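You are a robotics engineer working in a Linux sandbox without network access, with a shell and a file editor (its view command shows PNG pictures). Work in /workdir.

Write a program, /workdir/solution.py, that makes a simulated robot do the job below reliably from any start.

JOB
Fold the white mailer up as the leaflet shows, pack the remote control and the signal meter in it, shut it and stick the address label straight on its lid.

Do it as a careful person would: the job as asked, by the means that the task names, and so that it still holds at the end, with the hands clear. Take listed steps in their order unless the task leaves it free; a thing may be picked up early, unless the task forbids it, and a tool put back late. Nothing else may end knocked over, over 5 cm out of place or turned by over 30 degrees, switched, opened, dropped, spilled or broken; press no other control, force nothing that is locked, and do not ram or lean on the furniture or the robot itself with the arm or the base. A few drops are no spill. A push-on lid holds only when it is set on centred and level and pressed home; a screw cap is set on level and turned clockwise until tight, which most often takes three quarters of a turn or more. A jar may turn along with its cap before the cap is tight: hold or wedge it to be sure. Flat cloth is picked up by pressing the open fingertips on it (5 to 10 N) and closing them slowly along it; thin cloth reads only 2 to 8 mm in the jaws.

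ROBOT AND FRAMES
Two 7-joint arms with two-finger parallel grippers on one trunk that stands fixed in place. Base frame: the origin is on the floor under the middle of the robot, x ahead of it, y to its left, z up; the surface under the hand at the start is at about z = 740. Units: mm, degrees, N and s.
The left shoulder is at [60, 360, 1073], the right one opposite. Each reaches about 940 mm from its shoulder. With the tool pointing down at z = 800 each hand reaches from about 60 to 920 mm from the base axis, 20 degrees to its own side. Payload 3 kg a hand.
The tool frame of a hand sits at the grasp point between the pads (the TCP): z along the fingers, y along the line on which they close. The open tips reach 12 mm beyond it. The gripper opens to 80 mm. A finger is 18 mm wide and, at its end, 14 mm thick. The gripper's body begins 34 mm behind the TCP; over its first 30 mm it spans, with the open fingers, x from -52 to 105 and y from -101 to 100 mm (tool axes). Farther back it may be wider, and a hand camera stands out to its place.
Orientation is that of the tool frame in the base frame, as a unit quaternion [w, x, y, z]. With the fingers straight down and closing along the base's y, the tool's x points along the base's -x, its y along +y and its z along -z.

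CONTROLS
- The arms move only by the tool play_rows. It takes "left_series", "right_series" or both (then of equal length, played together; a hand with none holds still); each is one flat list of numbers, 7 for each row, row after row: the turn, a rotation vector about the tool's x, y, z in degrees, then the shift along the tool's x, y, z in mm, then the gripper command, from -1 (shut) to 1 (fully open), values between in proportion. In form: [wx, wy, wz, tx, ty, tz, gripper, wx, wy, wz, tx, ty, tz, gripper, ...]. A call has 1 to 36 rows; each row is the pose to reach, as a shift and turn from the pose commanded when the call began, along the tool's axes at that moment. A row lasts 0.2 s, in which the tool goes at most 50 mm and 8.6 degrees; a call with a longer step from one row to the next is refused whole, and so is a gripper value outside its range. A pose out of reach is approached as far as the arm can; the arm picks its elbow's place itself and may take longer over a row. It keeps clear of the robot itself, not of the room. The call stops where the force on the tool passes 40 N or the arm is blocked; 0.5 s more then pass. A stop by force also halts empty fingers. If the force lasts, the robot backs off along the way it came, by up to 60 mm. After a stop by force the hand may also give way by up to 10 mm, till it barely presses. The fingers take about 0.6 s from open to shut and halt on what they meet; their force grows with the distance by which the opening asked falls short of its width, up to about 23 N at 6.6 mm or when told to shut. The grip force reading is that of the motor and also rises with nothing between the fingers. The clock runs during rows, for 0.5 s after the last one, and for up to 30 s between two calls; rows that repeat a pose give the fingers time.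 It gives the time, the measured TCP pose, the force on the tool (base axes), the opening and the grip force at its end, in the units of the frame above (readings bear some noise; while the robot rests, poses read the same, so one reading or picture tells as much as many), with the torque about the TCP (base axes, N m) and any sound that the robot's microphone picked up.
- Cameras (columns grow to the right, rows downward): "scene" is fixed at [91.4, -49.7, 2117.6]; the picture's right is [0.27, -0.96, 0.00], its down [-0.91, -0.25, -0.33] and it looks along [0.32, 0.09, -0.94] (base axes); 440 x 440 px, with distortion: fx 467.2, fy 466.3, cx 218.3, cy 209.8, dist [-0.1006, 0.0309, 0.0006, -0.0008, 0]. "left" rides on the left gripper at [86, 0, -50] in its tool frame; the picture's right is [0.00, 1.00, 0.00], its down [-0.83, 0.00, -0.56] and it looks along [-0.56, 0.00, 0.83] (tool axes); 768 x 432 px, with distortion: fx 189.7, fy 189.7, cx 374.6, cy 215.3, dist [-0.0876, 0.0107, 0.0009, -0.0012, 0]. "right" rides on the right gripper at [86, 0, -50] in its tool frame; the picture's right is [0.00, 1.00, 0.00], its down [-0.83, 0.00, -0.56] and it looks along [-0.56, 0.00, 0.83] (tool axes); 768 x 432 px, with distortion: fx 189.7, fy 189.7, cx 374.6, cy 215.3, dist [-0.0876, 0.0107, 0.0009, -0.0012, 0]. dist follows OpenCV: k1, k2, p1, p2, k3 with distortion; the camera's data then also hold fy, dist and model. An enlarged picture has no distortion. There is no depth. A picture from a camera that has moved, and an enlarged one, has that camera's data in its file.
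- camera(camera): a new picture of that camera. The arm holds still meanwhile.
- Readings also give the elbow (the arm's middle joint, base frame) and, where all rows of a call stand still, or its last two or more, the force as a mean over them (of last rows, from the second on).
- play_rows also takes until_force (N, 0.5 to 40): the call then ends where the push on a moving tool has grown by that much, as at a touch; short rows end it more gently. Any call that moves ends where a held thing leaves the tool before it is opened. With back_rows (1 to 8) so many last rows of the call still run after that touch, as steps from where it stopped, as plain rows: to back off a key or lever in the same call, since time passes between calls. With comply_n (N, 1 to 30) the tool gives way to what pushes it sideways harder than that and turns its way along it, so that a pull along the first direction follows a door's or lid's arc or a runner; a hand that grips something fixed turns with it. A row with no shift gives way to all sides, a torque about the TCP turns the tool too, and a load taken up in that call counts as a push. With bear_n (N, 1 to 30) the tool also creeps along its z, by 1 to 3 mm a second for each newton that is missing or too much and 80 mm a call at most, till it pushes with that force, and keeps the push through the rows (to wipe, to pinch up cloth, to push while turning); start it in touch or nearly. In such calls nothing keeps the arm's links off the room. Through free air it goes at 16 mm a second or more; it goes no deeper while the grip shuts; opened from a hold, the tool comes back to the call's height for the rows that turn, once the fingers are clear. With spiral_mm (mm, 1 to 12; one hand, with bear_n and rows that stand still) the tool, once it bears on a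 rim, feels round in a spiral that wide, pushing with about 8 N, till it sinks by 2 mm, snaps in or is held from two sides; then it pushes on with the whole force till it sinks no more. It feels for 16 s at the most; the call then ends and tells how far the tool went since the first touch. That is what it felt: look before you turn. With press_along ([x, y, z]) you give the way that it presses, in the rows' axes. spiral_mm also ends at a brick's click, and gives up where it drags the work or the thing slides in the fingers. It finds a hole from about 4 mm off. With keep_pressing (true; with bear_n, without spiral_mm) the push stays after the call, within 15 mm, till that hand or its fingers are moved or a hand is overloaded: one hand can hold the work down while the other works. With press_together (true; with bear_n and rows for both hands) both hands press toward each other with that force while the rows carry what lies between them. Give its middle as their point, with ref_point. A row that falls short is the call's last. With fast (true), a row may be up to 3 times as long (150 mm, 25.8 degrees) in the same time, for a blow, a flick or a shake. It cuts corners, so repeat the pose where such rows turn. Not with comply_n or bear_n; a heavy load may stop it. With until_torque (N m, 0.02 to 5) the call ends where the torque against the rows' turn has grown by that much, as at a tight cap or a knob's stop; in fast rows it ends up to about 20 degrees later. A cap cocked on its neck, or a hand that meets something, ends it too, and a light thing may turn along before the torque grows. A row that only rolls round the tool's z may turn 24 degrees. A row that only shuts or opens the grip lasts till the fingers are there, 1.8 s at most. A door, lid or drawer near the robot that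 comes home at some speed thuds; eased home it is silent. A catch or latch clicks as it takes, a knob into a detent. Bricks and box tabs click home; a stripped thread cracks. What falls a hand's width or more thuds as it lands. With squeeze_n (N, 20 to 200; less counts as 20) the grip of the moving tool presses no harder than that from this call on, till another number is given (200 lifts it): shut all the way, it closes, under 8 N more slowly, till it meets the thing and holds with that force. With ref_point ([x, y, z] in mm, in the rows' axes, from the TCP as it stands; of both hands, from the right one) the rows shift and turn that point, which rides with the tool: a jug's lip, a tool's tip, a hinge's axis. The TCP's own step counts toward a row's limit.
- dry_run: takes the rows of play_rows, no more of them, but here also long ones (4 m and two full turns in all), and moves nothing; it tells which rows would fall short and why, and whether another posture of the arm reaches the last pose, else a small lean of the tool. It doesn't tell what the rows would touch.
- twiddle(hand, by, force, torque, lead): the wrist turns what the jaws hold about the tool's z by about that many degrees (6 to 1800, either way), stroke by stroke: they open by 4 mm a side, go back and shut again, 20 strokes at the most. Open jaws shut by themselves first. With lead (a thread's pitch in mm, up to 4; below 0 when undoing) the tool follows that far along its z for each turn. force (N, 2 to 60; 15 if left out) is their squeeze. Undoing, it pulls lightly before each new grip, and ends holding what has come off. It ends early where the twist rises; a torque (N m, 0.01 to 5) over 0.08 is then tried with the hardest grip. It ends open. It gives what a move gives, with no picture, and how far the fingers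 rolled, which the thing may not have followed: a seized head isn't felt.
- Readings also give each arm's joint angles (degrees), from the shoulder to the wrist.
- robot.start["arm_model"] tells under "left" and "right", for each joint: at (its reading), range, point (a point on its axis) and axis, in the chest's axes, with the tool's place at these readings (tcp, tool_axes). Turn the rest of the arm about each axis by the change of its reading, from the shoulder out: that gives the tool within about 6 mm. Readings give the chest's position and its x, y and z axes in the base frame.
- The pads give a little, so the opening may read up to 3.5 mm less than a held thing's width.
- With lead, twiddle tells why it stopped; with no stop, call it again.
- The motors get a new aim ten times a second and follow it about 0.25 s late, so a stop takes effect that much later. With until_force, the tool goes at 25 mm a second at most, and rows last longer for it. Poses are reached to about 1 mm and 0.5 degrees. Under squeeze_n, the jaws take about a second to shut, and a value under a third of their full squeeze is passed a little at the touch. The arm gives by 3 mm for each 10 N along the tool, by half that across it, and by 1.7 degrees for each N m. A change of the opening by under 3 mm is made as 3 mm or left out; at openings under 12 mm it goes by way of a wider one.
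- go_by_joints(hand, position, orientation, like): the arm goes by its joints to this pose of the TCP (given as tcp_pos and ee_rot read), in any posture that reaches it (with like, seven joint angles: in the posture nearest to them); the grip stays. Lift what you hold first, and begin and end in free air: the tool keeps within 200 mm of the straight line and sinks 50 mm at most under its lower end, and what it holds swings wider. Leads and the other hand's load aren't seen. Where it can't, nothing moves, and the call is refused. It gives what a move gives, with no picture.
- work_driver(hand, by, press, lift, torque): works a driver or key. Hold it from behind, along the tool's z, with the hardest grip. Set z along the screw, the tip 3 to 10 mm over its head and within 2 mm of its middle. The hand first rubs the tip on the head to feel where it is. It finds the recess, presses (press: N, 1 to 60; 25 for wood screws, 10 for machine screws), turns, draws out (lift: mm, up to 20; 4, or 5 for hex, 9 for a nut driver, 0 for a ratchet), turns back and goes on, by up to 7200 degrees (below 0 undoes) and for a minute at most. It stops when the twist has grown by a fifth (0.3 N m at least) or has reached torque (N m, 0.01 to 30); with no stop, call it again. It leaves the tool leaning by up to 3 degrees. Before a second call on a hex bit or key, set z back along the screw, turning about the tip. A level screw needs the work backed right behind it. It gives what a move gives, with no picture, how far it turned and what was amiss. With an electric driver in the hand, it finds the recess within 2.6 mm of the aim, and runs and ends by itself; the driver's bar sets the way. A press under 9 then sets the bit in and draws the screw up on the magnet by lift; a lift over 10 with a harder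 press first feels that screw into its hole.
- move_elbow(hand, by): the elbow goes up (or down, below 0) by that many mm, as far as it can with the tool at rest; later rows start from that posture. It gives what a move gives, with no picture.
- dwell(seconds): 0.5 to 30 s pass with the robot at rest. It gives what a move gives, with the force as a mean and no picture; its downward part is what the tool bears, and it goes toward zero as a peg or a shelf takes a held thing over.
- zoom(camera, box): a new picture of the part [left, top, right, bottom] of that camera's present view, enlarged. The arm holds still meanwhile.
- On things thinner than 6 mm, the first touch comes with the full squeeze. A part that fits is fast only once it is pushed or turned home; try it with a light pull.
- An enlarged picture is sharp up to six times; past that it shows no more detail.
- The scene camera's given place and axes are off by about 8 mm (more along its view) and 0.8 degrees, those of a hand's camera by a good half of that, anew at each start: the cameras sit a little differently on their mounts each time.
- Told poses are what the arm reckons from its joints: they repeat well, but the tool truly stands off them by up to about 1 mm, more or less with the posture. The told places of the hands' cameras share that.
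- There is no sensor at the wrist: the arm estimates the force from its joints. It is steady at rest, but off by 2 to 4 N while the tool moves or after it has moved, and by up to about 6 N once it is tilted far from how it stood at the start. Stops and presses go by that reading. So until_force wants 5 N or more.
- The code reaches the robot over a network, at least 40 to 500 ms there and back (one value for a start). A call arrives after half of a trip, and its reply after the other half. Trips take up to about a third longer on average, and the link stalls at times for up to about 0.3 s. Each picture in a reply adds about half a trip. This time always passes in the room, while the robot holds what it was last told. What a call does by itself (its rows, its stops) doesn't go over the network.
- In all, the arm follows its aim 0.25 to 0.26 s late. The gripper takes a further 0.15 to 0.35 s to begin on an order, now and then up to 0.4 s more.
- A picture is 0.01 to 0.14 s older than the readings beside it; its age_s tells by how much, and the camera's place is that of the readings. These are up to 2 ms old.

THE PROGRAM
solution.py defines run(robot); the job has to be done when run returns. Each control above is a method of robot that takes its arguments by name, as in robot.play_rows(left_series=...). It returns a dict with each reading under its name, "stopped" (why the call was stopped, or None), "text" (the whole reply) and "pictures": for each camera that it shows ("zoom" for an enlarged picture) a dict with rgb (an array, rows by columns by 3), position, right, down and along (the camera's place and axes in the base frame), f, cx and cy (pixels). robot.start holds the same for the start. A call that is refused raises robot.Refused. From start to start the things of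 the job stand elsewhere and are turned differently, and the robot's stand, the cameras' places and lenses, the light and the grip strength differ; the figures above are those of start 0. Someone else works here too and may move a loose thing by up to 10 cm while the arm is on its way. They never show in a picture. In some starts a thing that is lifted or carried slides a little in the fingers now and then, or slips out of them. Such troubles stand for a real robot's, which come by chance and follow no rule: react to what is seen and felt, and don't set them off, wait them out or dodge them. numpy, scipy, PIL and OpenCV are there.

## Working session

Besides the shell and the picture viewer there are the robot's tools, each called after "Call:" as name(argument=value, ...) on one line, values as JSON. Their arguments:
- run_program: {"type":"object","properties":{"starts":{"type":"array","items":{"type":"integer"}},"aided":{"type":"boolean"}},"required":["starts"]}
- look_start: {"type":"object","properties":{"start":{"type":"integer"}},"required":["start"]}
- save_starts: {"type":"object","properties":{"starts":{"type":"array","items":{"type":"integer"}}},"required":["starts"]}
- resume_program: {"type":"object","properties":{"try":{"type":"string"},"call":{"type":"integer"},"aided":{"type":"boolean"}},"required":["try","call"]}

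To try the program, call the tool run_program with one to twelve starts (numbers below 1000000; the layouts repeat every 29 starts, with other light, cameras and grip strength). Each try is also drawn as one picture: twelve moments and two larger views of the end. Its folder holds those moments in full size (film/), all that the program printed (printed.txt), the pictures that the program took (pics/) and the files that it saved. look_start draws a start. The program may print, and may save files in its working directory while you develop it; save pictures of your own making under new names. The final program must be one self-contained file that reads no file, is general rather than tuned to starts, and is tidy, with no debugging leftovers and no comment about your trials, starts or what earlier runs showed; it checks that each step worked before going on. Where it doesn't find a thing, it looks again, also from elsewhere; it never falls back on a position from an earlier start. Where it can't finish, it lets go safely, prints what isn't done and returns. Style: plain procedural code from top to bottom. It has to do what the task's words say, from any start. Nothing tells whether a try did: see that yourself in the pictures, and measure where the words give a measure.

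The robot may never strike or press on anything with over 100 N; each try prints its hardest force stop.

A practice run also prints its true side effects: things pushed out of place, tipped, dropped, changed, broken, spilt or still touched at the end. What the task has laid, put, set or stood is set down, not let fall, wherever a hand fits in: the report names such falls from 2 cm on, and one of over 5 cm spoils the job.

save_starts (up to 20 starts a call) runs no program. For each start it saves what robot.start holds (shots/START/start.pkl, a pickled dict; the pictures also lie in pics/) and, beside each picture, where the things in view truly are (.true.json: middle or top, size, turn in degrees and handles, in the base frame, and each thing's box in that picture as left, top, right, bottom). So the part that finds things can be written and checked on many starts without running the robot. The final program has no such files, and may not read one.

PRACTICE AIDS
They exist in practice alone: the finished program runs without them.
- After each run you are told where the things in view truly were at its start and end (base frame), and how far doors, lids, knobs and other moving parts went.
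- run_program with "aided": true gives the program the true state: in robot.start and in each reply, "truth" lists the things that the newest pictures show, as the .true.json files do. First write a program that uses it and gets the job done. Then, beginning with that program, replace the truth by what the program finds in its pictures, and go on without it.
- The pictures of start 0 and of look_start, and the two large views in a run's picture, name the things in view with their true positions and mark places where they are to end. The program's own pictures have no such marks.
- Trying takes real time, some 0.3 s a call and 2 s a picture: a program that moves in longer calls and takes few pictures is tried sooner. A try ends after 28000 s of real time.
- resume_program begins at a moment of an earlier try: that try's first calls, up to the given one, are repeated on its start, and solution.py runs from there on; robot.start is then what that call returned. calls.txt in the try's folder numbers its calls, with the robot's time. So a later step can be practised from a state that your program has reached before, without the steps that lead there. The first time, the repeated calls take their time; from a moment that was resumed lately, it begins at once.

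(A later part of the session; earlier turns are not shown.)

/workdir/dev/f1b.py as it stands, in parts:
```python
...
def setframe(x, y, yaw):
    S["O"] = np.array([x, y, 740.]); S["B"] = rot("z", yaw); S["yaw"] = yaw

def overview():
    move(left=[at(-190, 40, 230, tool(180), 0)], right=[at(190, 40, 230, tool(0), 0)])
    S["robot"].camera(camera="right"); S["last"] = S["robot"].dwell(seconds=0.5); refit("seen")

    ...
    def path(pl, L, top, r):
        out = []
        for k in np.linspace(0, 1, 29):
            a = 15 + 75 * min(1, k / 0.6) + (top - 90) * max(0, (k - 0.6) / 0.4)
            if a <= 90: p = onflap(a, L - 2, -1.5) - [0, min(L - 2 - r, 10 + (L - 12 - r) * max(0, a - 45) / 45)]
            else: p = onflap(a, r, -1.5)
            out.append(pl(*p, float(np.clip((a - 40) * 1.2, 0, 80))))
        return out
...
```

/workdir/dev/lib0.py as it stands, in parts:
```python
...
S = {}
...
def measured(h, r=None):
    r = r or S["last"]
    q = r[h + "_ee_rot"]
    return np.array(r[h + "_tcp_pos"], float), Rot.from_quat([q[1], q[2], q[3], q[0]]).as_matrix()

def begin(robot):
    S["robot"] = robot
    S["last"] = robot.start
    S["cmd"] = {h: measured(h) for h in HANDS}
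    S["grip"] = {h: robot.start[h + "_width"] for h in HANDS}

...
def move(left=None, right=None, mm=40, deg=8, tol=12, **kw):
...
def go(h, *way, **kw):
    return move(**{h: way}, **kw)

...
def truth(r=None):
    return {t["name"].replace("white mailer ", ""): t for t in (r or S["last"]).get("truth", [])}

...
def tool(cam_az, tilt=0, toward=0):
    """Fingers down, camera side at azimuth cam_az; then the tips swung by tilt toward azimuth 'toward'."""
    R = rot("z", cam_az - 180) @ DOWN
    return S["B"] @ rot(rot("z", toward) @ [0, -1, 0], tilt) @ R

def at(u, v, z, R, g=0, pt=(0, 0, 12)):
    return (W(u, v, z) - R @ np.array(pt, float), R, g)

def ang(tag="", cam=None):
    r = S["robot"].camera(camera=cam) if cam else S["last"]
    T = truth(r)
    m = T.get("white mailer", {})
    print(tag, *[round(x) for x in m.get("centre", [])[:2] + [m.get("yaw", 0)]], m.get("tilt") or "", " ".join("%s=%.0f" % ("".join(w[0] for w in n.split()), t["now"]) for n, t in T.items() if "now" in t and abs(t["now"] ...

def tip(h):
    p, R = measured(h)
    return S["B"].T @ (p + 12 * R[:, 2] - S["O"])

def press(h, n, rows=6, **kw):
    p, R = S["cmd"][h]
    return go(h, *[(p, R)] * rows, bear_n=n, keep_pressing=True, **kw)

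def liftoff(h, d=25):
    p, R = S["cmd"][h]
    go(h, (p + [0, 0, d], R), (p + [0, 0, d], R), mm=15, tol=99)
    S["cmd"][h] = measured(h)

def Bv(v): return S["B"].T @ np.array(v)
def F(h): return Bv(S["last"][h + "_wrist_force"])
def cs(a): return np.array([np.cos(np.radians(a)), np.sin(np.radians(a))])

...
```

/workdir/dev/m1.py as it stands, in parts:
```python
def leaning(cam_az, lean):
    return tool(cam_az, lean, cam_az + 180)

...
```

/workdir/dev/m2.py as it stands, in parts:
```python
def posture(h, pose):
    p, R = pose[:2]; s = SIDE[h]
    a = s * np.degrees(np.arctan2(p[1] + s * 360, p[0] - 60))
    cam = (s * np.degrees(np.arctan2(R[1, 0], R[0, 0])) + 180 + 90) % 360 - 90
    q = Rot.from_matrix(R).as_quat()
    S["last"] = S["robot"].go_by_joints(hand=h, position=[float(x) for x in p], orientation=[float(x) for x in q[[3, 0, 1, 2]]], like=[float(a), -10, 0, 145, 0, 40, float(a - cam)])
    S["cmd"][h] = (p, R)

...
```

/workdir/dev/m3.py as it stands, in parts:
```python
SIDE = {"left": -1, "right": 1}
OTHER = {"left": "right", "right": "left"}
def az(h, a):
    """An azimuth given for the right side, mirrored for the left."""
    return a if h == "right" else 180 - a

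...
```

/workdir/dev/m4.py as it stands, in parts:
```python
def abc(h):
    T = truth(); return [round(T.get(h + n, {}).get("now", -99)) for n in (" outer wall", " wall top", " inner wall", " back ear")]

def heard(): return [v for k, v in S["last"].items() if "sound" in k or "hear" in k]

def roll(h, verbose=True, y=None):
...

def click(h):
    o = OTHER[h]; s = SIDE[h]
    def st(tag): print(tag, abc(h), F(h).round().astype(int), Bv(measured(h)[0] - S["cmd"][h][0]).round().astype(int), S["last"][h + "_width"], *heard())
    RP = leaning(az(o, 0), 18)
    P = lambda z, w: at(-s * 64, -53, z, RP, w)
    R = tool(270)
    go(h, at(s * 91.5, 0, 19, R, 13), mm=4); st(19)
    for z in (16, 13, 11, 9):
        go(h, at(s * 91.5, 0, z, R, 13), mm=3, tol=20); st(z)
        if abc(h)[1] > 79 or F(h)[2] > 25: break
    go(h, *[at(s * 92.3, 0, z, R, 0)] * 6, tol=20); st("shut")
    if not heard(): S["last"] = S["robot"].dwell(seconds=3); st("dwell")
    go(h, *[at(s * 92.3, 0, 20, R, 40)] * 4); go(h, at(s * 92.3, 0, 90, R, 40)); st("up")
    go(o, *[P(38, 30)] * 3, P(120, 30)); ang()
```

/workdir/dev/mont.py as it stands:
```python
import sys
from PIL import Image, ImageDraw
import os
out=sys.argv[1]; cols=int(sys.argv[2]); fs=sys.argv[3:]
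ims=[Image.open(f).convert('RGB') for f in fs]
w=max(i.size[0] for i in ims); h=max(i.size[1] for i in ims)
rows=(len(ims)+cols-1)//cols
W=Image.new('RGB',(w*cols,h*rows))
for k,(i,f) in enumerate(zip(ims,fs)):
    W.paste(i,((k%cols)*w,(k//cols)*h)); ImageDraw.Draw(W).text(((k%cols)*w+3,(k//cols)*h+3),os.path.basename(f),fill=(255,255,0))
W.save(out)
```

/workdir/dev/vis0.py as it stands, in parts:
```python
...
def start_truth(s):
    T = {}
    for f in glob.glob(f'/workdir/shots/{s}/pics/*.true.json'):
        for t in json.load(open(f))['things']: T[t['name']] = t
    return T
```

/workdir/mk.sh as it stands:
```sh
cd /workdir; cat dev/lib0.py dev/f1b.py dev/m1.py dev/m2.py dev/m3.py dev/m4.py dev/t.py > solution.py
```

```bash
cd /workdir; cat > dev/t.py <<'E'

def run(robot):
    begin(robot); setframe(429, -50.5, -90.5); S["grip"]["left"] = 0; S["grip"]["right"] = 0
    h = "right"; s = 1; R = tool(270)
    def st(tag): print(tag, [round(truth().get(h + n, {}).get("now", -99), 1) for n in (" outer wall", " wall top", " inner wall", " back ear")], F(h).round().astype(int), tip(h), S["last"][h + "_width"], *heard())
    robot.camera(camera="right"); S["last"] = robot.dwell(seconds=0.5); st("start")
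    S["cmd"][h] = at(s * 92.3, 0, 9, R, 0)[:2]
    for k in range(3):
        S["last"] = robot.dwell(seconds=3); st("dwell")
    for z in (8, 7, 6, 5):
        go(h, *[at(s * 92.3, 0, z, R, 0)] * 3, tol=25); st(z)
        S["last"] = robot.dwell(seconds=2); st("dwell")
    print(S["last"]["text"][-900:])
E
sh mk.sh
```

```text
(no output)
```

Call:
resume_program(try="056_start1", call=139, aided=true)

```text
start 1: the program ran to its end; ended at 373 s after 13 calls; force stops 0; side effects: mailer front is still touched; mailer right side is still touched; mailer right inner is still touched; mailer right roll is still touched; picture: runs/057_start1/film.png
truly, at the start (base frame, mm): white mailer middle [376.0, -50.0, 741.0], turned -88.0 degrees; remote control middle [443.0, 286.0, 748.0], turned -112.0 degrees; white mailer inside top [380.0, -50.0, 743.0], turned -88.0 degrees; signal meter middle [667.0, 296.0, 748.0], turned -174.0 degrees; address label middle [560.0, -399.0, 815.0], turned -82.0 degrees; label feeder middle [601.0, -393.0, 777.0], turned -82.0 degrees; white mailer right lid wing middle [540.0, -151.0, 741.0], turned to 0.0 degrees (shut 90.0, open 0.0); white mailer right back ear middle [459.0, -162.0, 741.0], turned to 0.0 degrees (shut 90.0, open 0.0); leaflet middle [790.0, -65.0, 873.0], turned -85.0 degrees; white mailer right inner wall middle [381.0, -240.0, 741.0], turned to -0.0 degrees (shut 90.0, open 0.0); white mailer right wall top middle [380.0, -208.0, 741.0], turned to -0.0 degrees (shut 90.0, open 0.0); white mailer left lid wing middle [534.0, 61.0, 741.0], turned to 0.0 degrees (shut 90.0, open 0.0); white mailer right outer wall middle [380.0, -175.0, 741.0], turned to -0.0 degrees (shut 90.0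, open 0.0); white mailer tuck flap middle [612.0, -43.0, 741.0], turned to -0.0 degrees (shut 90.0, open 0.0); white mailer lid middle [537.0, -45.0, 741.0], turned to -0.0 degrees (shut 90.0, open 0.0); white mailer left back ear middle [453.0, 67.0, 741.0], turned to 0.0 degrees (shut 90.0, open 0.0)
truly, at the end (base frame, mm): white mailer middle [429.0, -50.0, 742.0], turned -90.0 degrees; signal meter middle [667.0, 296.0, 748.0], turned -174.0 degrees; address label middle [560.0, -399.0, 815.0], turned -82.0 degrees; white mailer right outer wall middle [429.0, -145.0, 771.0], turned to 90.0 degrees (shut 90.0, open 0.0); white mailer right inner wall middle [429.0, -139.0, 772.0], turned to 89.6 degrees (shut 90.0, open 0.0); white mailer right back ear middle [459.0, -142.0, 770.0], turned to 89.5 degrees (shut 90.0, open 0.0); white mailer right front ear middle [400.0, -142.0, 770.0], turned to 89.5 degrees (shut 90.0, open 0.0); white mailer right wall top middle [429.0, -142.0, 800.0], turned to 90.9 degrees (shut 90.0, open 0.0); white mailer left front ear middle [400.0, 45.0, 770.0], turned to 85.2 degrees (shut 90.0, open 0.0); white mailer front wall middle [378.0, -50.0, 771.0], turned to 89.5 degrees (shut 90.0, open 0.0); white mailer left back ear middle [459.0, 44.0, 771.0], turned to 86.9 degrees (shut 90.0, open 0.0); white mailer left outer wall middle [429.0, 76.0, 743.0], turned to 0.6 degrees (shut 90.0, open 0.0); white mailer back wall middle [482.0, -50.0, 771.0], turned to 87.8 degrees (shut 90.0, open 0.0); white mailer left wall top middle [429.0, 109.0, 743.0], turned to 0.0 degrees (shut 90.0, open 0.0); white mailer right lid wing middle [528.0, -135.0, 831.0], turned to 87.5 degrees (shut 90.0, open 0.0); white mailer left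 inner wall middle [429.0, 141.0, 744.0], turned to 0.2 degrees (shut 90.0, open 0.0)
truly, parts that move: white mailer right lid wing turns from 90 (shut) to 0 (open) degrees: 0 at the start, 0 to 87.5 on the way, 87.5 at the end; white mailer right back ear turns from 90 (shut) to 0 (open) degrees: 0 at the start, 0 to 89.7 on the way, 89.5 at the end; white mailer right inner wall turns from 90 (shut) to 0 (open) degrees: -0 at the start, -0 to 107.8 on the way, 89.6 at the end; white mailer right wall top turns from 90 (shut) to 0 (open) degrees: -0 at the start, -0 to 90.9 on the way, 90.9 at the end; white mailer left lid wing turns from 90 (shut) to 0 (open) degrees: 0 at the start, 0 to 0 on the way, 0 at the end; white mailer right outer wall turns from 90 (shut) to 0 (open) degrees: -0 at the start, -0 to 90.2 on the way, 90 at the end; white mailer tuck flap turns from 90 (shut) to 0 (open) degrees: -0 at the start, -0 to -0 on the way, -0 at the end; white mailer lid turns from 90 (shut) to 0 (open) degrees: -0 at the start, -0 to -0 on the way, -0 at the end
start [90.0, 75.9, 104.4, 89.5] [ 1 -2 23] [91.7  1.7 17.5] 9.4
dwell [90.0, 78.8, 101.6, 89.5] [ 0 -2 24] [91.7  1.9 17.2] 9.4
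dwell [90.0, 81.2, 99.2, 89.5] [ 0 -1 19] [91.7  1.6 17.2] 9.4 click
dwell [90.0, 83.3, 97.2, 89.5] [-1 -3 19] [91.7  1.5 16.9] 9.4
8 [90.0, 84.2, 96.3, 89.5] [ 0 -3 23] [91.6  1.6 16.8] 9.4
dwell [90.0, 86.5, 94.1, 89.5] [ 0 -2 21] [91.7  1.7 16.4] 9.4
7 [90.0, 87.6, 92.9, 89.5] [ 1 -3 27] [91.6  1.7 16.2] 9.4
dwell [90.0, 90.0, 90.6, 89.5] [ 0 -1 26] [91.6  1.8 16. ] 9.4
6 [90.0, 90.4, 90.1, 89.5] [ 1 -2 29] [91.6  1.8 15.9] 9.4
dwell [90.0, 90.7, 89.8, 89.5] [ 1 -1 23] [91.6  2.  15.9] 9.4
5 [90.0, 90.8, 89.7, 89.5] [ 2 -4 33] [91.6  2.1 15.9] 9.4
dwell [90.0, 90.9, 89.6, 89.5] [ 1 -5 32] [91.5  2.2 15.9] 9.4
clock: 372.6
left_tcp_pos: [377.1, 17.7, 789.6]
left_ee_rot: [0.111, 0.7, 0.697, -0.11]
left_wrist_force: [2.7, 2.5, 0.4]
left_mean force: [2.29, 2.78, 1.03]
left_wrist_torque: [-0.08, 0.07, 0.25]
left_width: 2.9
left_finger_force: 41.0
left_joint angles: [60.6, 21.8, -7.8, 140.6, 77.4, 13.8, -111.9]
left_elbow: [165.0, 197.1, 1335.9]
right_tcp_pos: [430.3, -142.0, 767.9]
right_ee_rot: [0.004, 0.001, 1.0, 0.001]
right_wrist_force: [-5.1, -1.3, 31.6]
right_mean force: [-3.57, -1.39, 29.39]
right_wrist_torque: [-0.27, 0.41, 0.2]
right_width: 9.4
right_finger_force: 41.0
right_joint angles: [13.8, 22.2, 11.8, 147.7, -24.1, 11.1, 48.6]
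right_elbow: [243.8, -296.9, 1335.0]
chest position: [-0.5, 0.1, 1073.0]
chest axes: [[1.0, 0.0, 0.0004], [0.0, 1.0, -0.0001], [-0.0004, 0.0001, 1.0]]
```

```bash
cd /workdir; python - <<'E'
s=open('dev/m4.py').read()
i=s.index('def click(h):')
s=s[:i]+'''def click(h):
    o = OTHER[h]; s = SIDE[h]
    def st(tag): print(tag, abc(h), F(h).round().astype(int), tip(h), S["last"][h + "_width"], *heard())
    RP = leaning(az(o, 0), 18)
    P = lambda z, w: at(-s * 64, -53, z, RP, w)
    R = tool(270)
    go(h, *[at(s * 86, 0, 31, R, 28)] * 3); go(h, at(s * 86, 0, 20.5, R, 28), mm=4); st("low")
    go(h, *[at(s * u, 0, 20, R, 2 * (99 - u)) for u in (87.5, 89, 90.5, 92)], *[at(s * 92.3, 0, 20, R, 0)] * 4); st("shut")
    for k in range(8):
        go(h, *[S["cmd"][h]] * 12, bear_n=27); st("bear")
        if tip(h)[2] < 16.4: break
    go(h, *[at(s * 92.3, 0, 18, R, 40)] * 4); go(h, at(s * 92.3, 0, 90, R, 40)); st("up")
    go(o, *[P(38, 30)] * 3, P(120, 30)); ang()
'''
open('dev/m4.py','w').write(s)
E
cat > dev/t.py <<'E'

def run(robot):
    begin(robot); setframe(429, -50.5, -90.5); S["grip"]["left"] = 0; S["grip"]["right"] = 13
    S["cmd"]["right"] = at(91.5, 0, 31, tool(270), 13)[:2]
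    robot.camera(camera="right"); 
    click("right"); overview(); roll("left", verbose=False); overview()
E
sh mk.sh
```

```text
(no output)
```

Call:
resume_program(try="055_start1", call=132, aided=true)

```text
start 1: the program ran to its end; ended at 449 s after 52 calls; force stops 1, the hardest at 53 N; side effects: mailer front is still touched; mailer left roll is still touched; picture: runs/058_start1/film.png
truly, at the start (base frame, mm): white mailer middle [376.0, -50.0, 741.0], turned -88.0 degrees; remote control middle [443.0, 286.0, 748.0], turned -112.0 degrees; white mailer inside top [380.0, -50.0, 743.0], turned -88.0 degrees; signal meter middle [667.0, 296.0, 748.0], turned -174.0 degrees; address label middle [560.0, -399.0, 815.0], turned -82.0 degrees; label feeder middle [601.0, -393.0, 777.0], turned -82.0 degrees; white mailer right lid wing middle [540.0, -151.0, 741.0], turned to 0.0 degrees (shut 90.0, open 0.0); white mailer right back ear middle [459.0, -162.0, 741.0], turned to 0.0 degrees (shut 90.0, open 0.0); leaflet middle [790.0, -65.0, 873.0], turned -85.0 degrees; white mailer right inner wall middle [381.0, -240.0, 741.0], turned to -0.0 degrees (shut 90.0, open 0.0); white mailer right wall top middle [380.0, -208.0, 741.0], turned to -0.0 degrees (shut 90.0, open 0.0); white mailer left lid wing middle [534.0, 61.0, 741.0], turned to 0.0 degrees (shut 90.0, open 0.0); white mailer right outer wall middle [380.0, -175.0, 741.0], turned to -0.0 degrees (shut 90.0, open 0.0); white mailer tuck flap middle [612.0, -43.0, 741.0], turned to -0.0 degrees (shut 90.0, open 0.0); white mailer lid middle [537.0, -45.0, 741.0], turned to -0.0 degrees (shut 90.0, open 0.0); white mailer left back ear middle [453.0, 67.0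, 741.0], turned to 0.0 degrees (shut 90.0, open 0.0)
truly, at the end (base frame, mm): white mailer middle [426.0, -51.0, 742.0], turned -91.0 degrees; signal meter middle [667.0, 296.0, 748.0], turned -174.0 degrees; address label middle [560.0, -399.0, 815.0], turned -82.0 degrees; white mailer left inner wall middle [428.0, 38.0, 771.0], turned to 85.4 degrees (shut 90.0, open 0.0); white mailer left outer wall middle [428.0, 45.0, 771.0], turned to 89.5 degrees (shut 90.0, open 0.0); white mailer left front ear middle [399.0, 43.0, 770.0], turned to 89.4 degrees (shut 90.0, open 0.0); white mailer left back ear middle [457.0, 42.0, 770.0], turned to 89.4 degrees (shut 90.0, open 0.0); white mailer left wall top middle [428.0, 42.0, 800.0], turned to 93.9 degrees (shut 90.0, open 0.0); white mailer right inner wall middle [425.0, -139.0, 774.0], turned to 98.4 degrees (shut 90.0, open 0.0); white mailer right wall top middle [425.0, -143.0, 802.0], turned to 80.8 degrees (shut 90.0, open 0.0); white mailer right outer wall middle [425.0, -147.0, 772.0], turned to 89.6 degrees (shut 90.0, open 0.0); white mailer front wall middle [375.0, -50.0, 771.0], turned to 89.8 degrees (shut 90.0, open 0.0); white mailer right back ear middle [454.0, -144.0, 771.0], turned to 89.4 degrees (shut 90.0, open 0.0); white mailer back wall middle [478.0, -51.0, 772.0], turned to 89.0 degrees (shut 90.0, open 0.0); white mailer left lid wing middle [525.0, 33.0, 831.0], turned to 87.8 degrees (shut 90.0, open 0.0); white mailer lid middle [528.0, -52.0, 811.0], turned to -77.7 degrees (shut 90.0, open 0.0)
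truly, parts that move: white mailer right lid wing turns from 90 (shut) to 0 (open) degrees: 0 at the start, 0 to 87.5 on the way, 87.5 at the end; white mailer right back ear turns from 90 (shut) to 0 (open) degrees: 0 at the start, 0 to 89.8 on the way, 89.4 at the end; white mailer right inner wall turns from 90 (shut) to 0 (open) degrees: -0 at the start, -0 to 111.7 on the way, 98.4 at the end; white mailer right wall top turns from 90 (shut) to 0 (open) degrees: -0 at the start, -0 to 80.9 on the way, 80.8 at the end; white mailer left lid wing turns from 90 (shut) to 0 (open) degrees: 0 at the start, 0 to 87.8 on the way, 87.8 at the end; white mailer right outer wall turns from 90 (shut) to 0 (open) degrees: -0 at the start, -0 to 90.3 on the way, 89.6 at the end; white mailer tuck flap turns from 90 (shut) to 0 (open) degrees: -0 at the start, -0 to 64.6 on the way, 64.6 at the end; white mailer lid turns from 90 (shut) to 0 (open) degrees: -0 at the start, -77.7 to -0 on the way, -77.7 at the end
low [88, 71, 89, 89] [-2 -1  1] [86.  -1.1 21. ] 28.2
shut [90, 68, 112, 90] [-1 -1  1] [92.4 -1.3 20.4] 9.1
bear [90, 69, 111, 90] [ 4 -9 29] [91.8 -0.4 19.9] 9.1
bear [90, 70, 110, 90] [ 2 -5 29] [91.7 -0.  19.6] 9.2
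bear [90, 71, 109, 90] [ 2 -6 30] [91.5 -0.1 19.4] 9.2
bear [90, 72, 108, 90] [ 2 -6 29] [91.4  0.2 19.1] 9.2
bear [90, 73, 108, 90] [ 1 -4 28] [91.4  0.6 18.6] 9.2
bear [90, 73, 107, 90] [ 2 -2 27] [91.3  0.8 18.3] 9.2
bear [90, 74, 106, 90] [ 1 -1 23] [91.3  0.8 18.2] 9.2
bear [90, 75, 105, 90] [ 2 -3 26] [91.2  0.8 17.9] 9.4
NOTE {'heard': 'click'}
up [90, 81, 98, 89] [-1 -1  0] [92.7 -0.8 80. ] 40.3
 427 -50 -91  rwt=81 riw=98 row=90 rbe=89 rfe=89 rlw=88 lfe=85 fw=90 bw=88 lbe=87 l=-78 llw=88
seen 427 -50 -91  rlw=88 llw=88 rwt=81 rbe=89 row=90 riw=98 lbe=87 lfe=85
pinched 425 -50 -91  riw=98 rwt=81 row=90 fw=90 rbe=89 bw=88 rlw=88 lfe=85 l=-78
low [89, 92, 63, 89] [1 0 2] [-83.9  -0.7  21.2] 28.3
shut [90, 69, 111, 90] [-2 -1  5] [-91.6   0.6  22.1] 9.2
bear [90, 70, 110, 90] [-6 -3 25] [-91.2   1.1  21.9] 9.2
bear [90, 71, 109, 90] [-7 -4 28] [-90.6   1.3  21.6] 9.4
bear [90, 72, 108, 90] [-6 -3 25] [-90.3   1.5  21.4] 9.4
bear [90, 73, 107, 90] [-4 -2 28] [-90.3   1.7  21.2] 9.4
bear [90, 74, 106, 90] [-4 -1 25] [-90.2   1.8  21.1] 9.4
bear [90, 75, 106, 90] [-4 -2 28] [-90.2   1.8  21.1] 9.4
bear [90, 76, 105, 90] [-4 -2 27] [-90.1   1.9  20.9] 9.4
bear [90, 77, 104, 90] [-4 -1 28] [-90.1   2.   20.8] 9.4
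NOTE {'heard': 'click'}
STOPPED: stopped in row 3 (left hand): the force on the tool passed its limit a
 l t=449 tip [-90.9  -0.3  15.7] err [0. 0. 0.] re 0.0 F [0.3 0.1 2.2] w 32.4 
 r t=449 tip [ 63.6 -50.6  38.4] err [-0.4  0.4  0.4] re 0.4 F [ 0.3 -0.7 -0.3] w 2.9
```

```bash
cd /workdir; python - <<'E'
s=open('dev/m4.py').read()
i=s.index('def click(h):')
s=s[:i]+'''def click(h):
    o = OTHER[h]; s = SIDE[h]
    def st(tag): print(tag, abc(h), F(h).round().astype(int), tip(h), S["last"][h + "_width"], *heard())
    RP = leaning(az(o, 0), 18)
    P = lambda z, w: at(-s * 64, -53, z, RP, w)
    R = tool(270)
    go(h, *[at(s * 86, 0, 31, R, 28)] * 3); go(h, at(s * 86, 0, 21.5, R, 28), mm=4); st("low")
    go(h, *[at(s * u, 0, 21, R, 2 * (99 - u)) for u in (87.5, 89, 90.5, 92)], *[at(s * 92.3, 0, 21, R, 0)] * 4); st("shut")
    go(h, *[at(s * 92.3, 0, 21, R, 15)] * 3); st(15); go(h, *[at(s * 92.3, 0, 21, R, 11)] * 3); st(11)
    for k in range(5):
        go(h, *[S["cmd"][h]] * 10, bear_n=27); st("bear")
        if tip(h)[2] < 16.4: break
    p, R = S["cmd"][h]
    go(h, *[(p + [0, 0, 6], R, 40)] * 4, (p + [0, 0, 80], R, 40), tol=30); S["cmd"][h] = measured(h); st("up")
    go(o, *[P(38, 30)] * 3, P(120, 30)); ang()
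'''
open('dev/m4.py','w').write(s)
E
sh mk.sh
```

```text
(no output)
```

Call:
resume_program(try="055_start1", call=132, aided=true)

```text
start 1: the program ran to its end; ended at 346 s after 7 calls; force stops 1, the hardest at 40 N; side effects: mailer front is still touched; mailer right side is still touched; mailer right inner is still touched; picture: runs/059_start1/film.png
truly, at the start (base frame, mm): white mailer middle [376.0, -50.0, 741.0], turned -88.0 degrees; remote control middle [443.0, 286.0, 748.0], turned -112.0 degrees; white mailer inside top [380.0, -50.0, 743.0], turned -88.0 degrees; signal meter middle [667.0, 296.0, 748.0], turned -174.0 degrees; address label middle [560.0, -399.0, 815.0], turned -82.0 degrees; label feeder middle [601.0, -393.0, 777.0], turned -82.0 degrees; white mailer right lid wing middle [540.0, -151.0, 741.0], turned to 0.0 degrees (shut 90.0, open 0.0); white mailer right back ear middle [459.0, -162.0, 741.0], turned to 0.0 degrees (shut 90.0, open 0.0); leaflet middle [790.0, -65.0, 873.0], turned -85.0 degrees; white mailer right inner wall middle [381.0, -240.0, 741.0], turned to -0.0 degrees (shut 90.0, open 0.0); white mailer right wall top middle [380.0, -208.0, 741.0], turned to -0.0 degrees (shut 90.0, open 0.0); white mailer left lid wing middle [534.0, 61.0, 741.0], turned to 0.0 degrees (shut 90.0, open 0.0); white mailer right outer wall middle [380.0, -175.0, 741.0], turned to -0.0 degrees (shut 90.0, open 0.0); white mailer tuck flap middle [612.0, -43.0, 741.0], turned to -0.0 degrees (shut 90.0, open 0.0); white mailer lid middle [537.0, -45.0, 741.0], turned to -0.0 degrees (shut 90.0, open 0.0); white mailer left back ear middle [453.0, 67.0, 741.0], turned to 0.0 degrees (shut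 90.0, open 0.0)
truly, at the end (base frame, mm): white mailer middle [428.0, -50.0, 742.0], turned -91.0 degrees; signal meter middle [667.0, 296.0, 748.0], turned -174.0 degrees; address label middle [560.0, -399.0, 815.0], turned -82.0 degrees; white mailer right outer wall middle [427.0, -146.0, 771.0], turned to 90.0 degrees (shut 90.0, open 0.0); white mailer right inner wall middle [427.0, -140.0, 774.0], turned to 107.2 degrees (shut 90.0, open 0.0); white mailer right front ear middle [398.0, -143.0, 770.0], turned to 89.5 degrees (shut 90.0, open 0.0); white mailer right wall top middle [427.0, -143.0, 802.0], turned to 73.0 degrees (shut 90.0, open 0.0); white mailer right back ear middle [461.0, -143.0, 773.0], turned to 89.5 degrees (shut 90.0, open 0.0); white mailer left front ear middle [400.0, 44.0, 770.0], turned to 85.2 degrees (shut 90.0, open 0.0); white mailer front wall middle [377.0, -50.0, 771.0], turned to 89.9 degrees (shut 90.0, open 0.0); white mailer left back ear middle [462.0, 43.0, 773.0], turned to 86.9 degrees (shut 90.0, open 0.0); white mailer left outer wall middle [429.0, 75.0, 742.0], turned to 0.6 degrees (shut 90.0, open 0.0); white mailer back wall middle [484.0, -51.0, 771.0], turned to 81.8 degrees (shut 90.0, open 0.0); white mailer left wall top middle [430.0, 108.0, 742.0], turned to 0.0 degrees (shut 90.0, open 0.0); white mailer right lid wing middle [536.0, -137.0, 825.0], turned to 87.5 degrees (shut 90.0, open 0.0); white mailer left inner wall middle [430.0, 140.0, 743.0], turned to 0.2 degrees (shut 90.0, open 0.0)
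truly, parts that move: white mailer right lid wing turns from 90 (shut) to 0 (open) degrees: 0 at the start, 0 to 87.5 on the way, 87.5 at the end; white mailer right back ear turns from 90 (shut) to 0 (open) degrees: 0 at the start, 0 to 89.6 on the way, 89.5 at the end; white mailer right inner wall turns from 90 (shut) to 0 (open) degrees: -0 at the start, -0 to 111.6 on the way, 107.2 at the end; white mailer right wall top turns from 90 (shut) to 0 (open) degrees: -0 at the start, -0 to 73 on the way, 73 at the end; white mailer left lid wing turns from 90 (shut) to 0 (open) degrees: 0 at the start, 0 to 0 on the way, 0 at the end; white mailer right outer wall turns from 90 (shut) to 0 (open) degrees: -0 at the start, -0 to 90 on the way, 90 at the end; white mailer tuck flap turns from 90 (shut) to 0 (open) degrees: -0 at the start, -0 to -0 on the way, -0 at the end; white mailer lid turns from 90 (shut) to 0 (open) degrees: -0 at the start, -0 to -0 on the way, -0 at the end
low [88, 70, 89, 89] [-2 -2  1] [85.9 -1.1 21.7] 28.2
shut [90, 68, 112, 90] [-1  0  3] [92.2 -1.3 21.8] 9.1
15 [90, 68, 106, 89] [-3  0  1] [91.9 -1.3 21.8] 15.4
11 [90, 69, 108, 89] [-3  1  1] [91.7 -1.3 21.8] 11.4
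STOPPED: stopped in row 9 (right hand): the force on the tool passed its limit 
 l t=346 tip [-64.  -52.4  37.6] err [-0.6 -0.3 -0.3] re 0.4 F [-0.1  1.7  0.7] w 2.9 
 r t=346 tip [92.2 -0.3 18. ] err [0. 0. 0.] re 0.0 F [-0.6 -2.1  2.9] w 9.2
```

```bash
cd /workdir; python - <<'E'
s=open('dev/m4.py').read()
i=s.index('def click(h):')
s=s[:i]+'''def click(h):
    o = OTHER[h]; s = SIDE[h]
    def st(tag): print(tag, abc(h), F(h).round().astype(int), tip(h), S["last"][h + "_width"], *heard())
    RP = leaning(az(o, 0), 18)
    P = lambda z, w: at(-s * 64, -53, z, RP, w)
    R = tool(270)
    go(h, *[at(s * 86, 0, 31, R, 28)] * 3); go(h, at(s * 86, 0, 21.5, R, 28), mm=4)
    go(h, *[at(s * u, 0, 21, R, 2 * (99 - u)) for u in (87.5, 89, 90.5, 92)], *[at(s * 92.3, 0, 21, R, 0)] * 4); st("shut")
    go(h, *[at(s * 92.3, 0, 21, R, 15)] * 3); f0 = F(h)[2]
    z = 14
    go(h, at(s * 92.3, 0, z, R, 15), mm=3, tol=30)
    for k in range(3):
        z -= np.clip((26 - F(h)[2] + f0) / 3, 0, 5)
        go(h, *[at(s * 92.3, 0, z, R, 15)] * 3, mm=2, tol=30); st("press")
        go(h, *[at(s * 92.3, 0, z, R, 0)] * 15, tol=30); st("shut")
        go(h, *[at(s * 92.3, 0, z, R, 15)] * 6, tol=30); st("open")
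        if tip(h)[2] < 16.4: break
    go(h, *[at(s * 92.3, 0, 20, R, 40)] * 4); go(h, at(s * 92.3, 0, 90, R, 40)); st("up")
    go(o, *[P(38, 30)] * 3, P(120, 30)); ang()
'''
open('dev/m4.py','w').write(s)
E
sh mk.sh
```

```text
(no output)
```

Call:
resume_program(try="055_start1", call=132, aided=true)

```text
start 1: the program ran to its end; ended at 447 s after 57 calls; force stops 0; side effects: none; picture: runs/060_start1/film.png
truly, at the start (base frame, mm): white mailer middle [376.0, -50.0, 741.0], turned -88.0 degrees; remote control middle [443.0, 286.0, 748.0], turned -112.0 degrees; white mailer inside top [380.0, -50.0, 743.0], turned -88.0 degrees; signal meter middle [667.0, 296.0, 748.0], turned -174.0 degrees; address label middle [560.0, -399.0, 815.0], turned -82.0 degrees; label feeder middle [601.0, -393.0, 777.0], turned -82.0 degrees; white mailer right lid wing middle [540.0, -151.0, 741.0], turned to 0.0 degrees (shut 90.0, open 0.0); white mailer right back ear middle [459.0, -162.0, 741.0], turned to 0.0 degrees (shut 90.0, open 0.0); leaflet middle [790.0, -65.0, 873.0], turned -85.0 degrees; white mailer right inner wall middle [381.0, -240.0, 741.0], turned to -0.0 degrees (shut 90.0, open 0.0); white mailer right wall top middle [380.0, -208.0, 741.0], turned to -0.0 degrees (shut 90.0, open 0.0); white mailer left lid wing middle [534.0, 61.0, 741.0], turned to 0.0 degrees (shut 90.0, open 0.0); white mailer right outer wall middle [380.0, -175.0, 741.0], turned to -0.0 degrees (shut 90.0, open 0.0); white mailer tuck flap middle [612.0, -43.0, 741.0], turned to -0.0 degrees (shut 90.0, open 0.0); white mailer lid middle [537.0, -45.0, 741.0], turned to -0.0 degrees (shut 90.0, open 0.0); white mailer left back ear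 middle [453.0, 67.0, 741.0], turned to 0.0 degrees (shut 90.0, open 0.0)
truly, at the end (base frame, mm): white mailer middle [426.0, -50.0, 741.0], turned -91.0 degrees; remote control middle [538.0, 295.0, 748.0], turned -111.0 degrees; white mailer inside top [430.0, -50.0, 743.0], turned -91.0 degrees; signal meter middle [667.0, 296.0, 748.0], turned -174.0 degrees; address label middle [560.0, -399.0, 815.0], turned -82.0 degrees; white mailer right lid wing middle [522.0, -137.0, 832.0], turned to 87.5 degrees (shut 90.0, open 0.0); white mailer left lid wing middle [524.0, 34.0, 831.0], turned to 87.8 degrees (shut 90.0, open 0.0); white mailer right wall top middle [425.0, -143.0, 801.0], turned to 90.0 degrees (shut 90.0, open 0.0); white mailer left wall top middle [427.0, 42.0, 800.0], turned to 90.9 degrees (shut 90.0, open 0.0); white mailer left back ear middle [457.0, 42.0, 770.0], turned to 89.4 degrees (shut 90.0, open 0.0); white mailer right back ear middle [454.0, -143.0, 770.0], turned to 89.4 degrees (shut 90.0, open 0.0); white mailer left outer wall middle [427.0, 46.0, 771.0], turned to 89.5 degrees (shut 90.0, open 0.0); white mailer right outer wall middle [425.0, -146.0, 771.0], turned to 89.5 degrees (shut 90.0, open 0.0); white mailer right inner wall middle [425.0, -139.0, 772.0], turned to 89.3 degrees (shut 90.0, open 0.0); white mailer left inner wall middle [427.0, 39.0, 772.0], turned to 88.4 degrees (shut 90.0, open 0.0); white mailer left front ear middle [398.0, 43.0, 770.0], turned to 89.4 degrees (shut 90.0, open 0.0)
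truly, parts that move: white mailer right lid wing turns from 90 (shut) to 0 (open) degrees: 0 at the start, 0 to 87.5 on the way, 87.5 at the end; white mailer right back ear turns from 90 (shut) to 0 (open) degrees: 0 at the start, 0 to 89.6 on the way, 89.4 at the end; white mailer right inner wall turns from 90 (shut) to 0 (open) degrees: -0 at the start, -0 to 111.6 on the way, 89.3 at the end; white mailer right wall top turns from 90 (shut) to 0 (open) degrees: -0 at the start, -0 to 90.5 on the way, 90 at the end; white mailer left lid wing turns from 90 (shut) to 0 (open) degrees: 0 at the start, 0 to 87.8 on the way, 87.8 at the end; white mailer right outer wall turns from 90 (shut) to 0 (open) degrees: -0 at the start, -0 to 90.1 on the way, 89.5 at the end; white mailer tuck flap turns from 90 (shut) to 0 (open) degrees: -0 at the start, -0 to 64.6 on the way, 64.6 at the end; white mailer lid turns from 90 (shut) to 0 (open) degrees: -0 at the start, -77.6 to -0 on the way, -77.6 at the end
shut [90, 68, 112, 90] [-1  0  3] [92.2 -1.3 21.8] 9.1
press [90, 72, 103, 89] [ 1 -6 25] [91.2 -0.8 17.9] 15.1
shut [90, 74, 106, 90] [ 1 -4 23] [92.   0.1 17.7] 9.2
open [90, 74, 105, 90] [-1  0  2] [92.1 -0.2 17.8] 15.2
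NOTE {'heard': 'click'}
press [90, 86, 93, 90] [ 0 -7 31] [90.7  0.5 16.4] 15.2 click
shut [90, 90, 90, 90] [ 2 -5 30] [91.6  0.9 15.8] 9.4
open [90, 90, 89, 89] [-2 -1  0] [91.7  0.8 16. ] 15.4
up [90, 90, 89, 89] [-1 -1 -2] [92.5 -1.1 89.8] 40.3
 428 -50 -91  rwt=90 riw=89 row=90 rfe=89 rbe=89 rlw=88 lfe=85 fw=90 bw=88 lbe=87 l=-78 llw=88
seen 428 -50 -91  llw=88 rlw=88 rwt=90 rbe=89 lbe=87 row=90 riw=89 lfe=85
pinched 426 -50 -91  riw=89 rwt=90 row=90 fw=90 rbe=89 bw=88 rlw=88 lfe=85 l=-78
shut [90, 70, 110, 90] [ 1 -1  4] [-91.3   0.   22.3] 9.2
press [89, 74, 98, 89] [-4 -3 20] [-89.5   0.9  17.5] 15.4
shut [90, 70, 107, 90] [-6 -1 23] [-90.3   1.9  17.6] 10.7
open [90, 74, 105, 90] [0 0 1] [-91.7   1.5  17.6] 15.2
NOTE {'heard': 'click'}
press [90, 88, 91, 90] [-3 -3 26] [-88.8   1.9  15.7] 15.5 click
shut [90, 92, 89, 89] [-7  0 26] [-90.2   2.7  15.6] 9.4
open [90, 91, 88, 89] [-1  1  2] [-91.3   2.6  15.6] 15.4
up [90, 91, 88, 89] [0 0 1] [-94.    0.3  90.3] 40.4
 426 -50 -91  lwt=91 liw=88 low=90 lbe=89 lfe=89 rwt=90 llw=88 riw=89 row=90 fw=90 bw=89
seen 426 -50 -91  rlw=88 llw=88 rwt=90 lwt=91 lbe=89 rbe=89 low=90 row=90 riw=89 liw=88 lfe=89
```

```bash
cd /workdir; tail -4 runs/060*/calls.txt; python - <<'E'
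import sys; sys.path.insert(0,'dev')
from vis0 import *
for s in (1,2):
    T=start_truth(s)
    for n in ('remote control','signal meter','address label','label feeder','white mailer inside','leaflet'):
        print(s, T.get(n))
E
ls runs/060*/pics; ls pics | head -30
```

```text
186 442.6 s play_rows
187 445.6 s play_rows
188 445.6 s camera
189 446.8 s dwell
1 {'name': 'remote control', 'centre': [443.0, 286.0, 748.0], 'size': [132.0, 40.0, 16.0], 'yaw': -112.0, 'tilt': 0, 'foot_top_z': [740.0, 755.0], 'box': [362, -26, 457, 49]}
1 {'name': 'signal meter', 'centre': [667.0, 296.0, 748.0], 'size': [90.0, 50.0, 17.0], 'yaw': -174.0, 'tilt': 0, 'foot_top_z': [740.0, 757.0], 'box': [391, 137, 420, 185]}
1 {'name': 'address label', 'centre': [560.0, -399.0, 815.0], 'size': [60.0, 84.0, 0.0], 'yaw': -82.0, 'tilt': 0, 'foot_top_z': [814.0, 816.0], 'box': [-100, 77, 21, 149]}
1 {'name': 'label feeder', 'centre': [601.0, -393.0, 777.0], 'size': [120.0, 118.0, 75.0], 'yaw': -82.0, 'tilt': 0, 'foot_top_z': [740.0, 815.0], 'box': [-98, 84, 126, 181]}
1 {'name': 'white mailer inside', 'top': [380.0, -50.0, 743.0], 'size': [147.0, 76.0], 'yaw': -88.0}
1 {'name': 'leaflet', 'centre': [790.0, -65.0, 873.0], 'size': [420.0, 193.0, 265.0], 'yaw': -85.0, 'tilt': 0, 'foot_top_z': [740.0, 1005.0], 'box': [71, 167, 344, 355]}
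2 {'name': 'remote control', 'centre': [548.0, 489.0, 748.0], 'size': [132.0, 40.0, 16.0], 'yaw': 56.0, 'tilt': 0, 'foot_top_z': [740.0, 755.0], 'box': [382, 201, 441, 243]}
2 {'name': 'signal meter', 'centre': [679.0, 460.0, 748.0], 'size': [90.0, 50.0, 17.0], 'yaw': 163.0, 'tilt': 0, 'foot_top_z': [740.0, 757.0], 'box': [380, 249, 412, 280]}
2 {'name': 'address label', 'centre': [754.0, -183.0, 815.0], 'size': [60.0, 84.0, 0.0], 'yaw': -80.0, 'tilt': 0, 'foot_top_z': [814.0, 816.0], 'box': [138, 285, 177, 307]}
2 None
2 {'name': 'white mailer inside', 'top': [530.0, 139.0, 743.0], 'size': [147.0, 76.0], 'yaw': -89.0}
2 None
173_right.json
173_right.png
190_right.json
190_right.png
233_right.json
233_right.png
blank.png
leaf.png
m.png
m2.png
sc0.png
sc1.png
```

```bash
cd /workdir; cat > dev/m5.py <<'E'

def pack(name, width, tipz, roll):
    h = "left"
    go(h, at(-300, 60, 260, tool(270), 80)); S["robot"].camera(camera=h); S["last"] = S["robot"].dwell(seconds=0.5)
    t = truth()[name]; c = np.array(t["centre"]); a = (t["yaw"] - S["yaw"] - 135) % 180 + 135
    u, v = Bv(c - S["O"])[:2]; R = tool(a); print(name, u, v, a)
    go(h, at(u, v, 60, R, width + 24)); go(h, at(u, v, 6, R, width + 24), mm=12)
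    go(h, *[at(u, v, 6, R, 0)] * 4, squeeze_n=20); print("w", S["last"][h + "_width"])
    go(h, at(u, v, 130, R, 0), mm=20)
    R = tool(180, roll, 90)
    go(h, at(0, 0, 130, R, 0)); go(h, at(0, 0, 80, R, 0), mm=15); S["robot"].camera(camera=h)
    go(h, at(0, 0, tipz, R, 0), mm=6); print(F(h), truth().get(name, {}).get("centre"), end=""); ang("down")
    go(h, *[at(0, 0, tipz, R, width + 7)] * 4); go(h, at(0, 0, 140, R, width + 7), mm=15)
    S["robot"].camera(camera=h); S["last"] = S["robot"].dwell(seconds=0.5); print(truth().get(name), end=""); ang("packed")
E
cat > dev/t.py <<'E'

def run(robot):
    begin(robot); setframe(426, -50, -91); S["grip"]["left"] = 0; S["grip"]["right"] = 0
    go("right", at(250, 0, 220, tool(270), 80))
    posture("left", at(-300, 60, 260, tool(270), 80))
    pack("remote control", 40, 19.5, 4)
    pack("signal meter", 50, 25.5, 0)
    for p in [at(330, 60, 260, tool(270), 80)]:
        go("right", p); robot.camera(camera="right"); robot.zoom(camera="right", box=[280, 150, 480, 330])
E
sed -i 's#dev/m4.py dev/t.py#dev/m4.py dev/m5.py dev/t.py#' mk.sh; sh mk.sh
```

```text
(no output)
```

Call:
resume_program(try="060_start1", call=189, aided=true)

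```text
start 1: the program ran to its end; ended at 503 s after 35 calls; force stops 0; side effects: none; picture: runs/061_start1/film.png
truly, at the start (base frame, mm): white mailer middle [376.0, -50.0, 741.0], turned -88.0 degrees; remote control middle [443.0, 286.0, 748.0], turned -112.0 degrees; white mailer inside top [380.0, -50.0, 743.0], turned -88.0 degrees; signal meter middle [667.0, 296.0, 748.0], turned -174.0 degrees; address label middle [560.0, -399.0, 815.0], turned -82.0 degrees; label feeder middle [601.0, -393.0, 777.0], turned -82.0 degrees; white mailer right lid wing middle [540.0, -151.0, 741.0], turned to 0.0 degrees (shut 90.0, open 0.0); white mailer right back ear middle [459.0, -162.0, 741.0], turned to 0.0 degrees (shut 90.0, open 0.0); leaflet middle [790.0, -65.0, 873.0], turned -85.0 degrees; white mailer right inner wall middle [381.0, -240.0, 741.0], turned to -0.0 degrees (shut 90.0, open 0.0); white mailer right wall top middle [380.0, -208.0, 741.0], turned to -0.0 degrees (shut 90.0, open 0.0); white mailer left lid wing middle [534.0, 61.0, 741.0], turned to 0.0 degrees (shut 90.0, open 0.0); white mailer right outer wall middle [380.0, -175.0, 741.0], turned to -0.0 degrees (shut 90.0, open 0.0); white mailer tuck flap middle [612.0, -43.0, 741.0], turned to -0.0 degrees (shut 90.0, open 0.0); white mailer lid middle [537.0, -45.0, 741.0], turned to -0.0 degrees (shut 90.0, open 0.0); white mailer left back ear middle [453.0, 67.0, 741.0], turned to 0.0 degrees (shut 90.0, open 0.0)
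truly, at the end (base frame, mm): white mailer middle [424.0, -49.0, 741.0], turned -91.0 degrees; remote control middle [426.0, -50.0, 751.0], turned -91.0 degrees; white mailer inside top [428.0, -50.0, 743.0], turned -91.0 degrees; signal meter middle [425.0, -49.0, 767.0], turned 89.0 degrees; address label middle [560.0, -399.0, 815.0], turned -82.0 degrees; white mailer lid middle [526.0, -51.0, 810.0], turned to -78.2 degrees (shut 90.0, open 0.0); white mailer right wall top middle [423.0, -142.0, 801.0], turned to 90.0 degrees (shut 90.0, open 0.0); white mailer left wall top middle [426.0, 43.0, 800.0], turned to 90.9 degrees (shut 90.0, open 0.0); white mailer back wall middle [477.0, -50.0, 771.0], turned to 88.8 degrees (shut 90.0, open 0.0); white mailer front wall middle [372.0, -49.0, 771.0], turned to 89.0 degrees (shut 90.0, open 0.0); white mailer right lid wing middle [521.0, -136.0, 831.0], turned to 87.5 degrees (shut 90.0, open 0.0); white mailer left lid wing middle [524.0, 34.0, 831.0], turned to 88.0 degrees (shut 90.0, open 0.0); white mailer right inner wall middle [423.0, -138.0, 772.0], turned to 89.3 degrees (shut 90.0, open 0.0); white mailer left inner wall middle [426.0, 39.0, 772.0], turned to 88.4 degrees (shut 90.0, open 0.0); white mailer right outer wall middle [423.0, -146.0, 771.0], turned to 89.5 degrees (shut 90.0, open 0.0); white mailer left outer wall middle [426.0, 47.0, 771.0], turned to 89.5 degrees (shut 90.0, open 0.0)
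truly, parts that move: white mailer right lid wing turns from 90 (shut) to 0 (open) degrees: 0 at the start, 0 to 87.5 on the way, 87.5 at the end; white mailer right back ear turns from 90 (shut) to 0 (open) degrees: 0 at the start, 0 to 89.6 on the way, 89.4 at the end; white mailer right inner wall turns from 90 (shut) to 0 (open) degrees: -0 at the start, -0 to 111.6 on the way, 89.3 at the end; white mailer right wall top turns from 90 (shut) to 0 (open) degrees: -0 at the start, -0 to 90.5 on the way, 90 at the end; white mailer left lid wing turns from 90 (shut) to 0 (open) degrees: 0 at the start, 0 to 88 on the way, 88 at the end; white mailer right outer wall turns from 90 (shut) to 0 (open) degrees: -0 at the start, -0 to 90.1 on the way, 89.5 at the end; white mailer tuck flap turns from 90 (shut) to 0 (open) degrees: -0 at the start, -0 to 64.6 on the way, 64.5 at the end; white mailer lid turns from 90 (shut) to 0 (open) degrees: -0 at the start, -78.2 to -0 on the way, -78.2 at the end
remote control -346.9021243499307 105.96186163665303 160.0
w 39.6
[-0.1  0.3  0.7] [426.0, -51.0, 761.0]down 426 -50 -91  fw=90 bw=89 liw=88 riw=89 low=90 row=90 lfe=89 lwt=91 rfe=89 lbe=89 rwt=90 l=-78
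{'name': 'remote control', 'centre': [426.0, -51.0, 751.0], 'size': [132.0, 40.0, 16.0], 'yaw': -91.0, 'tilt': 0, 'foot_top_z': [743.0, 758.0]}packed 424 -50 -91  l=-78 lwt=91 rwt=90 bw=89 fw=90 llw=88 rlw=88 liw=88 riw=89 low=90 row=90
signal meter -350.1533324754967 234.92476190539023 277.0
w 49.6
[0.3 0.  1.6] [426.0, -50.0, 768.0]down 424 -50 -91 1 bw=89 fw=90 liw=88 riw=89 lwt=91 low=90 rwt=90 lbe=89 row=90 lfe=89 rfe=89
{'name': 'signal meter', 'centre': [425.0, -49.0, 767.0], 'size': [90.0, 50.0, 17.0], 'yaw': 89.0, 'tilt': 0, 'foot_top_z': [758.0, 775.0]}packed 424 -49 -91  l=-78 rwt=90 lwt=91 bw=89 fw=89 rlw=88 llw=88 riw=89 liw=88 row=90 low=90
```

```bash
cd /workdir; tail -4 runs/061*/calls.txt; cat >> dev/m5.py <<'E'

def lid_ang():
    T = truth(); m = T.get("white mailer", {})
    return [round(T.get(n, {}).get("now", -99)) for n in ("lid", "tuck flap", "left lid wing", "right lid wing", "back wall")], m.get("centre"), m.get("yaw"), m.get("tilt")

def shut():
    def st(tag): print(tag, *lid_ang(), F("left").round().astype(int), F("right").round().astype(int), *heard())
    RP, RQ = leaning(180, 57), leaning(270, 28)
    H = np.array([52.5, 60.5])
    def P(psi, u=None):
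        u = np.interp(psi, (30, 70), (-75, -69)) if u is None else u
        drop = (u + 85) / np.tan(np.radians(57))
        if psi <= 90: v, z = H + 90 * cs(psi) + 1.5 * cs(psi - 90) + [13, -10.7 - max(drop, 6.5)]
        else: v, z = H + 61.5 * cs(psi) + 1.5 * cs(psi - 90) + [13, 7.5]
        return at(u, v, z, RP, 0)
    def Q(psi, tau, r=30, off=0):
        v, z = H + 99.6 * cs(psi) + r * cs(psi + tau) + (4.5 + off) * cs(psi + tau - 90)
        return at(25, v, z, RQ, 0, (-6, 0, 9))
    posture("right", at(0, -51.5, 160, RQ, 60)); posture("left", at(-170, 120, 160, leaning(180, 30), 0))
    move(right=[at(0, -51.5, 80, RQ, 60)], left=[P(8, -110)], mm=20)
    S["robot"].camera(camera="scene")
    go("right", at(0, -51.5, 59, RQ, 60), mm=5); press("right", 18, press_along=[float(x) for x in -RQ[2]]); st("held")
    go("left", P(8), mm=8); st("under")
    for a, b in ((8, 40), (40, 70), (70, 102)):
        go("left", *[P(t) for t in np.linspace(a, b, 9)], mm=10); st(b)
    S["last"] = S["robot"].dwell(seconds=3)
    liftoff("right", 10); go("right", at(25, -125, 100, RQ, 0), mm=20); st("free")
    S["robot"].camera(camera="right")
    for a, b in ((102, 120), (120, 142)):
        go("left", *[P(t) for t in np.linspace(a, b, 7)], mm=10); st(b)
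    go("right", at(25, -110, 135, RQ, 0), Q(142, 55, off=8), mm=20)
    go("right", *[Q(142, t) for t in np.linspace(55, 114, 13)], mm=6); st("tuck")
    move(left=[P(t) for t in np.linspace(142, 154, 7)], right=[Q(t, 114) for t in np.linspace(142, 154, 7)], mm=10); st("in")
    p, R, g = Q(154, 114)
    move(left=[P(t) for t in np.linspace(154, 164, 7)], right=[(p + S["B"] @ [0, -3 * k, 0], R, g) for k in range(7)], mm=10); st(164)
    go("right", at(25, -110, 110, RQ, 0), mm=20)
    for a, b in ((164, 174), (174, 180), (180, 183)):
        go("left", *[P(t) for t in np.linspace(a, b, 5)], mm=10); st(b)
    go("left", *[P(t) for t in (175, 160)], at(-150, 0, 150, RP, 0), mm=10); st("off")
E
cat > dev/t.py <<'E'

def run(robot):
    begin(robot); setframe(424.5, -49, -91); S["grip"]["left"] = 0; S["grip"]["right"] = 0
    shut(); robot.camera(camera="right")
E
sh mk.sh
```

```text
221 501.4 s dwell
222 502.5 s play_rows
223 502.6 s camera
224 502.7 s zoom
```

```bash
cd /workdir; ls runs/061*/pics; python dev/mont.py pics/m.png 2 $(ls runs/061*/pics/*.png | tail -4)
```

```text
239_left.json
239_left.png
248_left.json
248_left.png
252_left.json
252_left.png
255_left.json
255_left.png
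264_left.json
264_left.png
268_left.json
268_left.png
271_right.json
271_right.png
272_zoom.json
272_zoom.png
```

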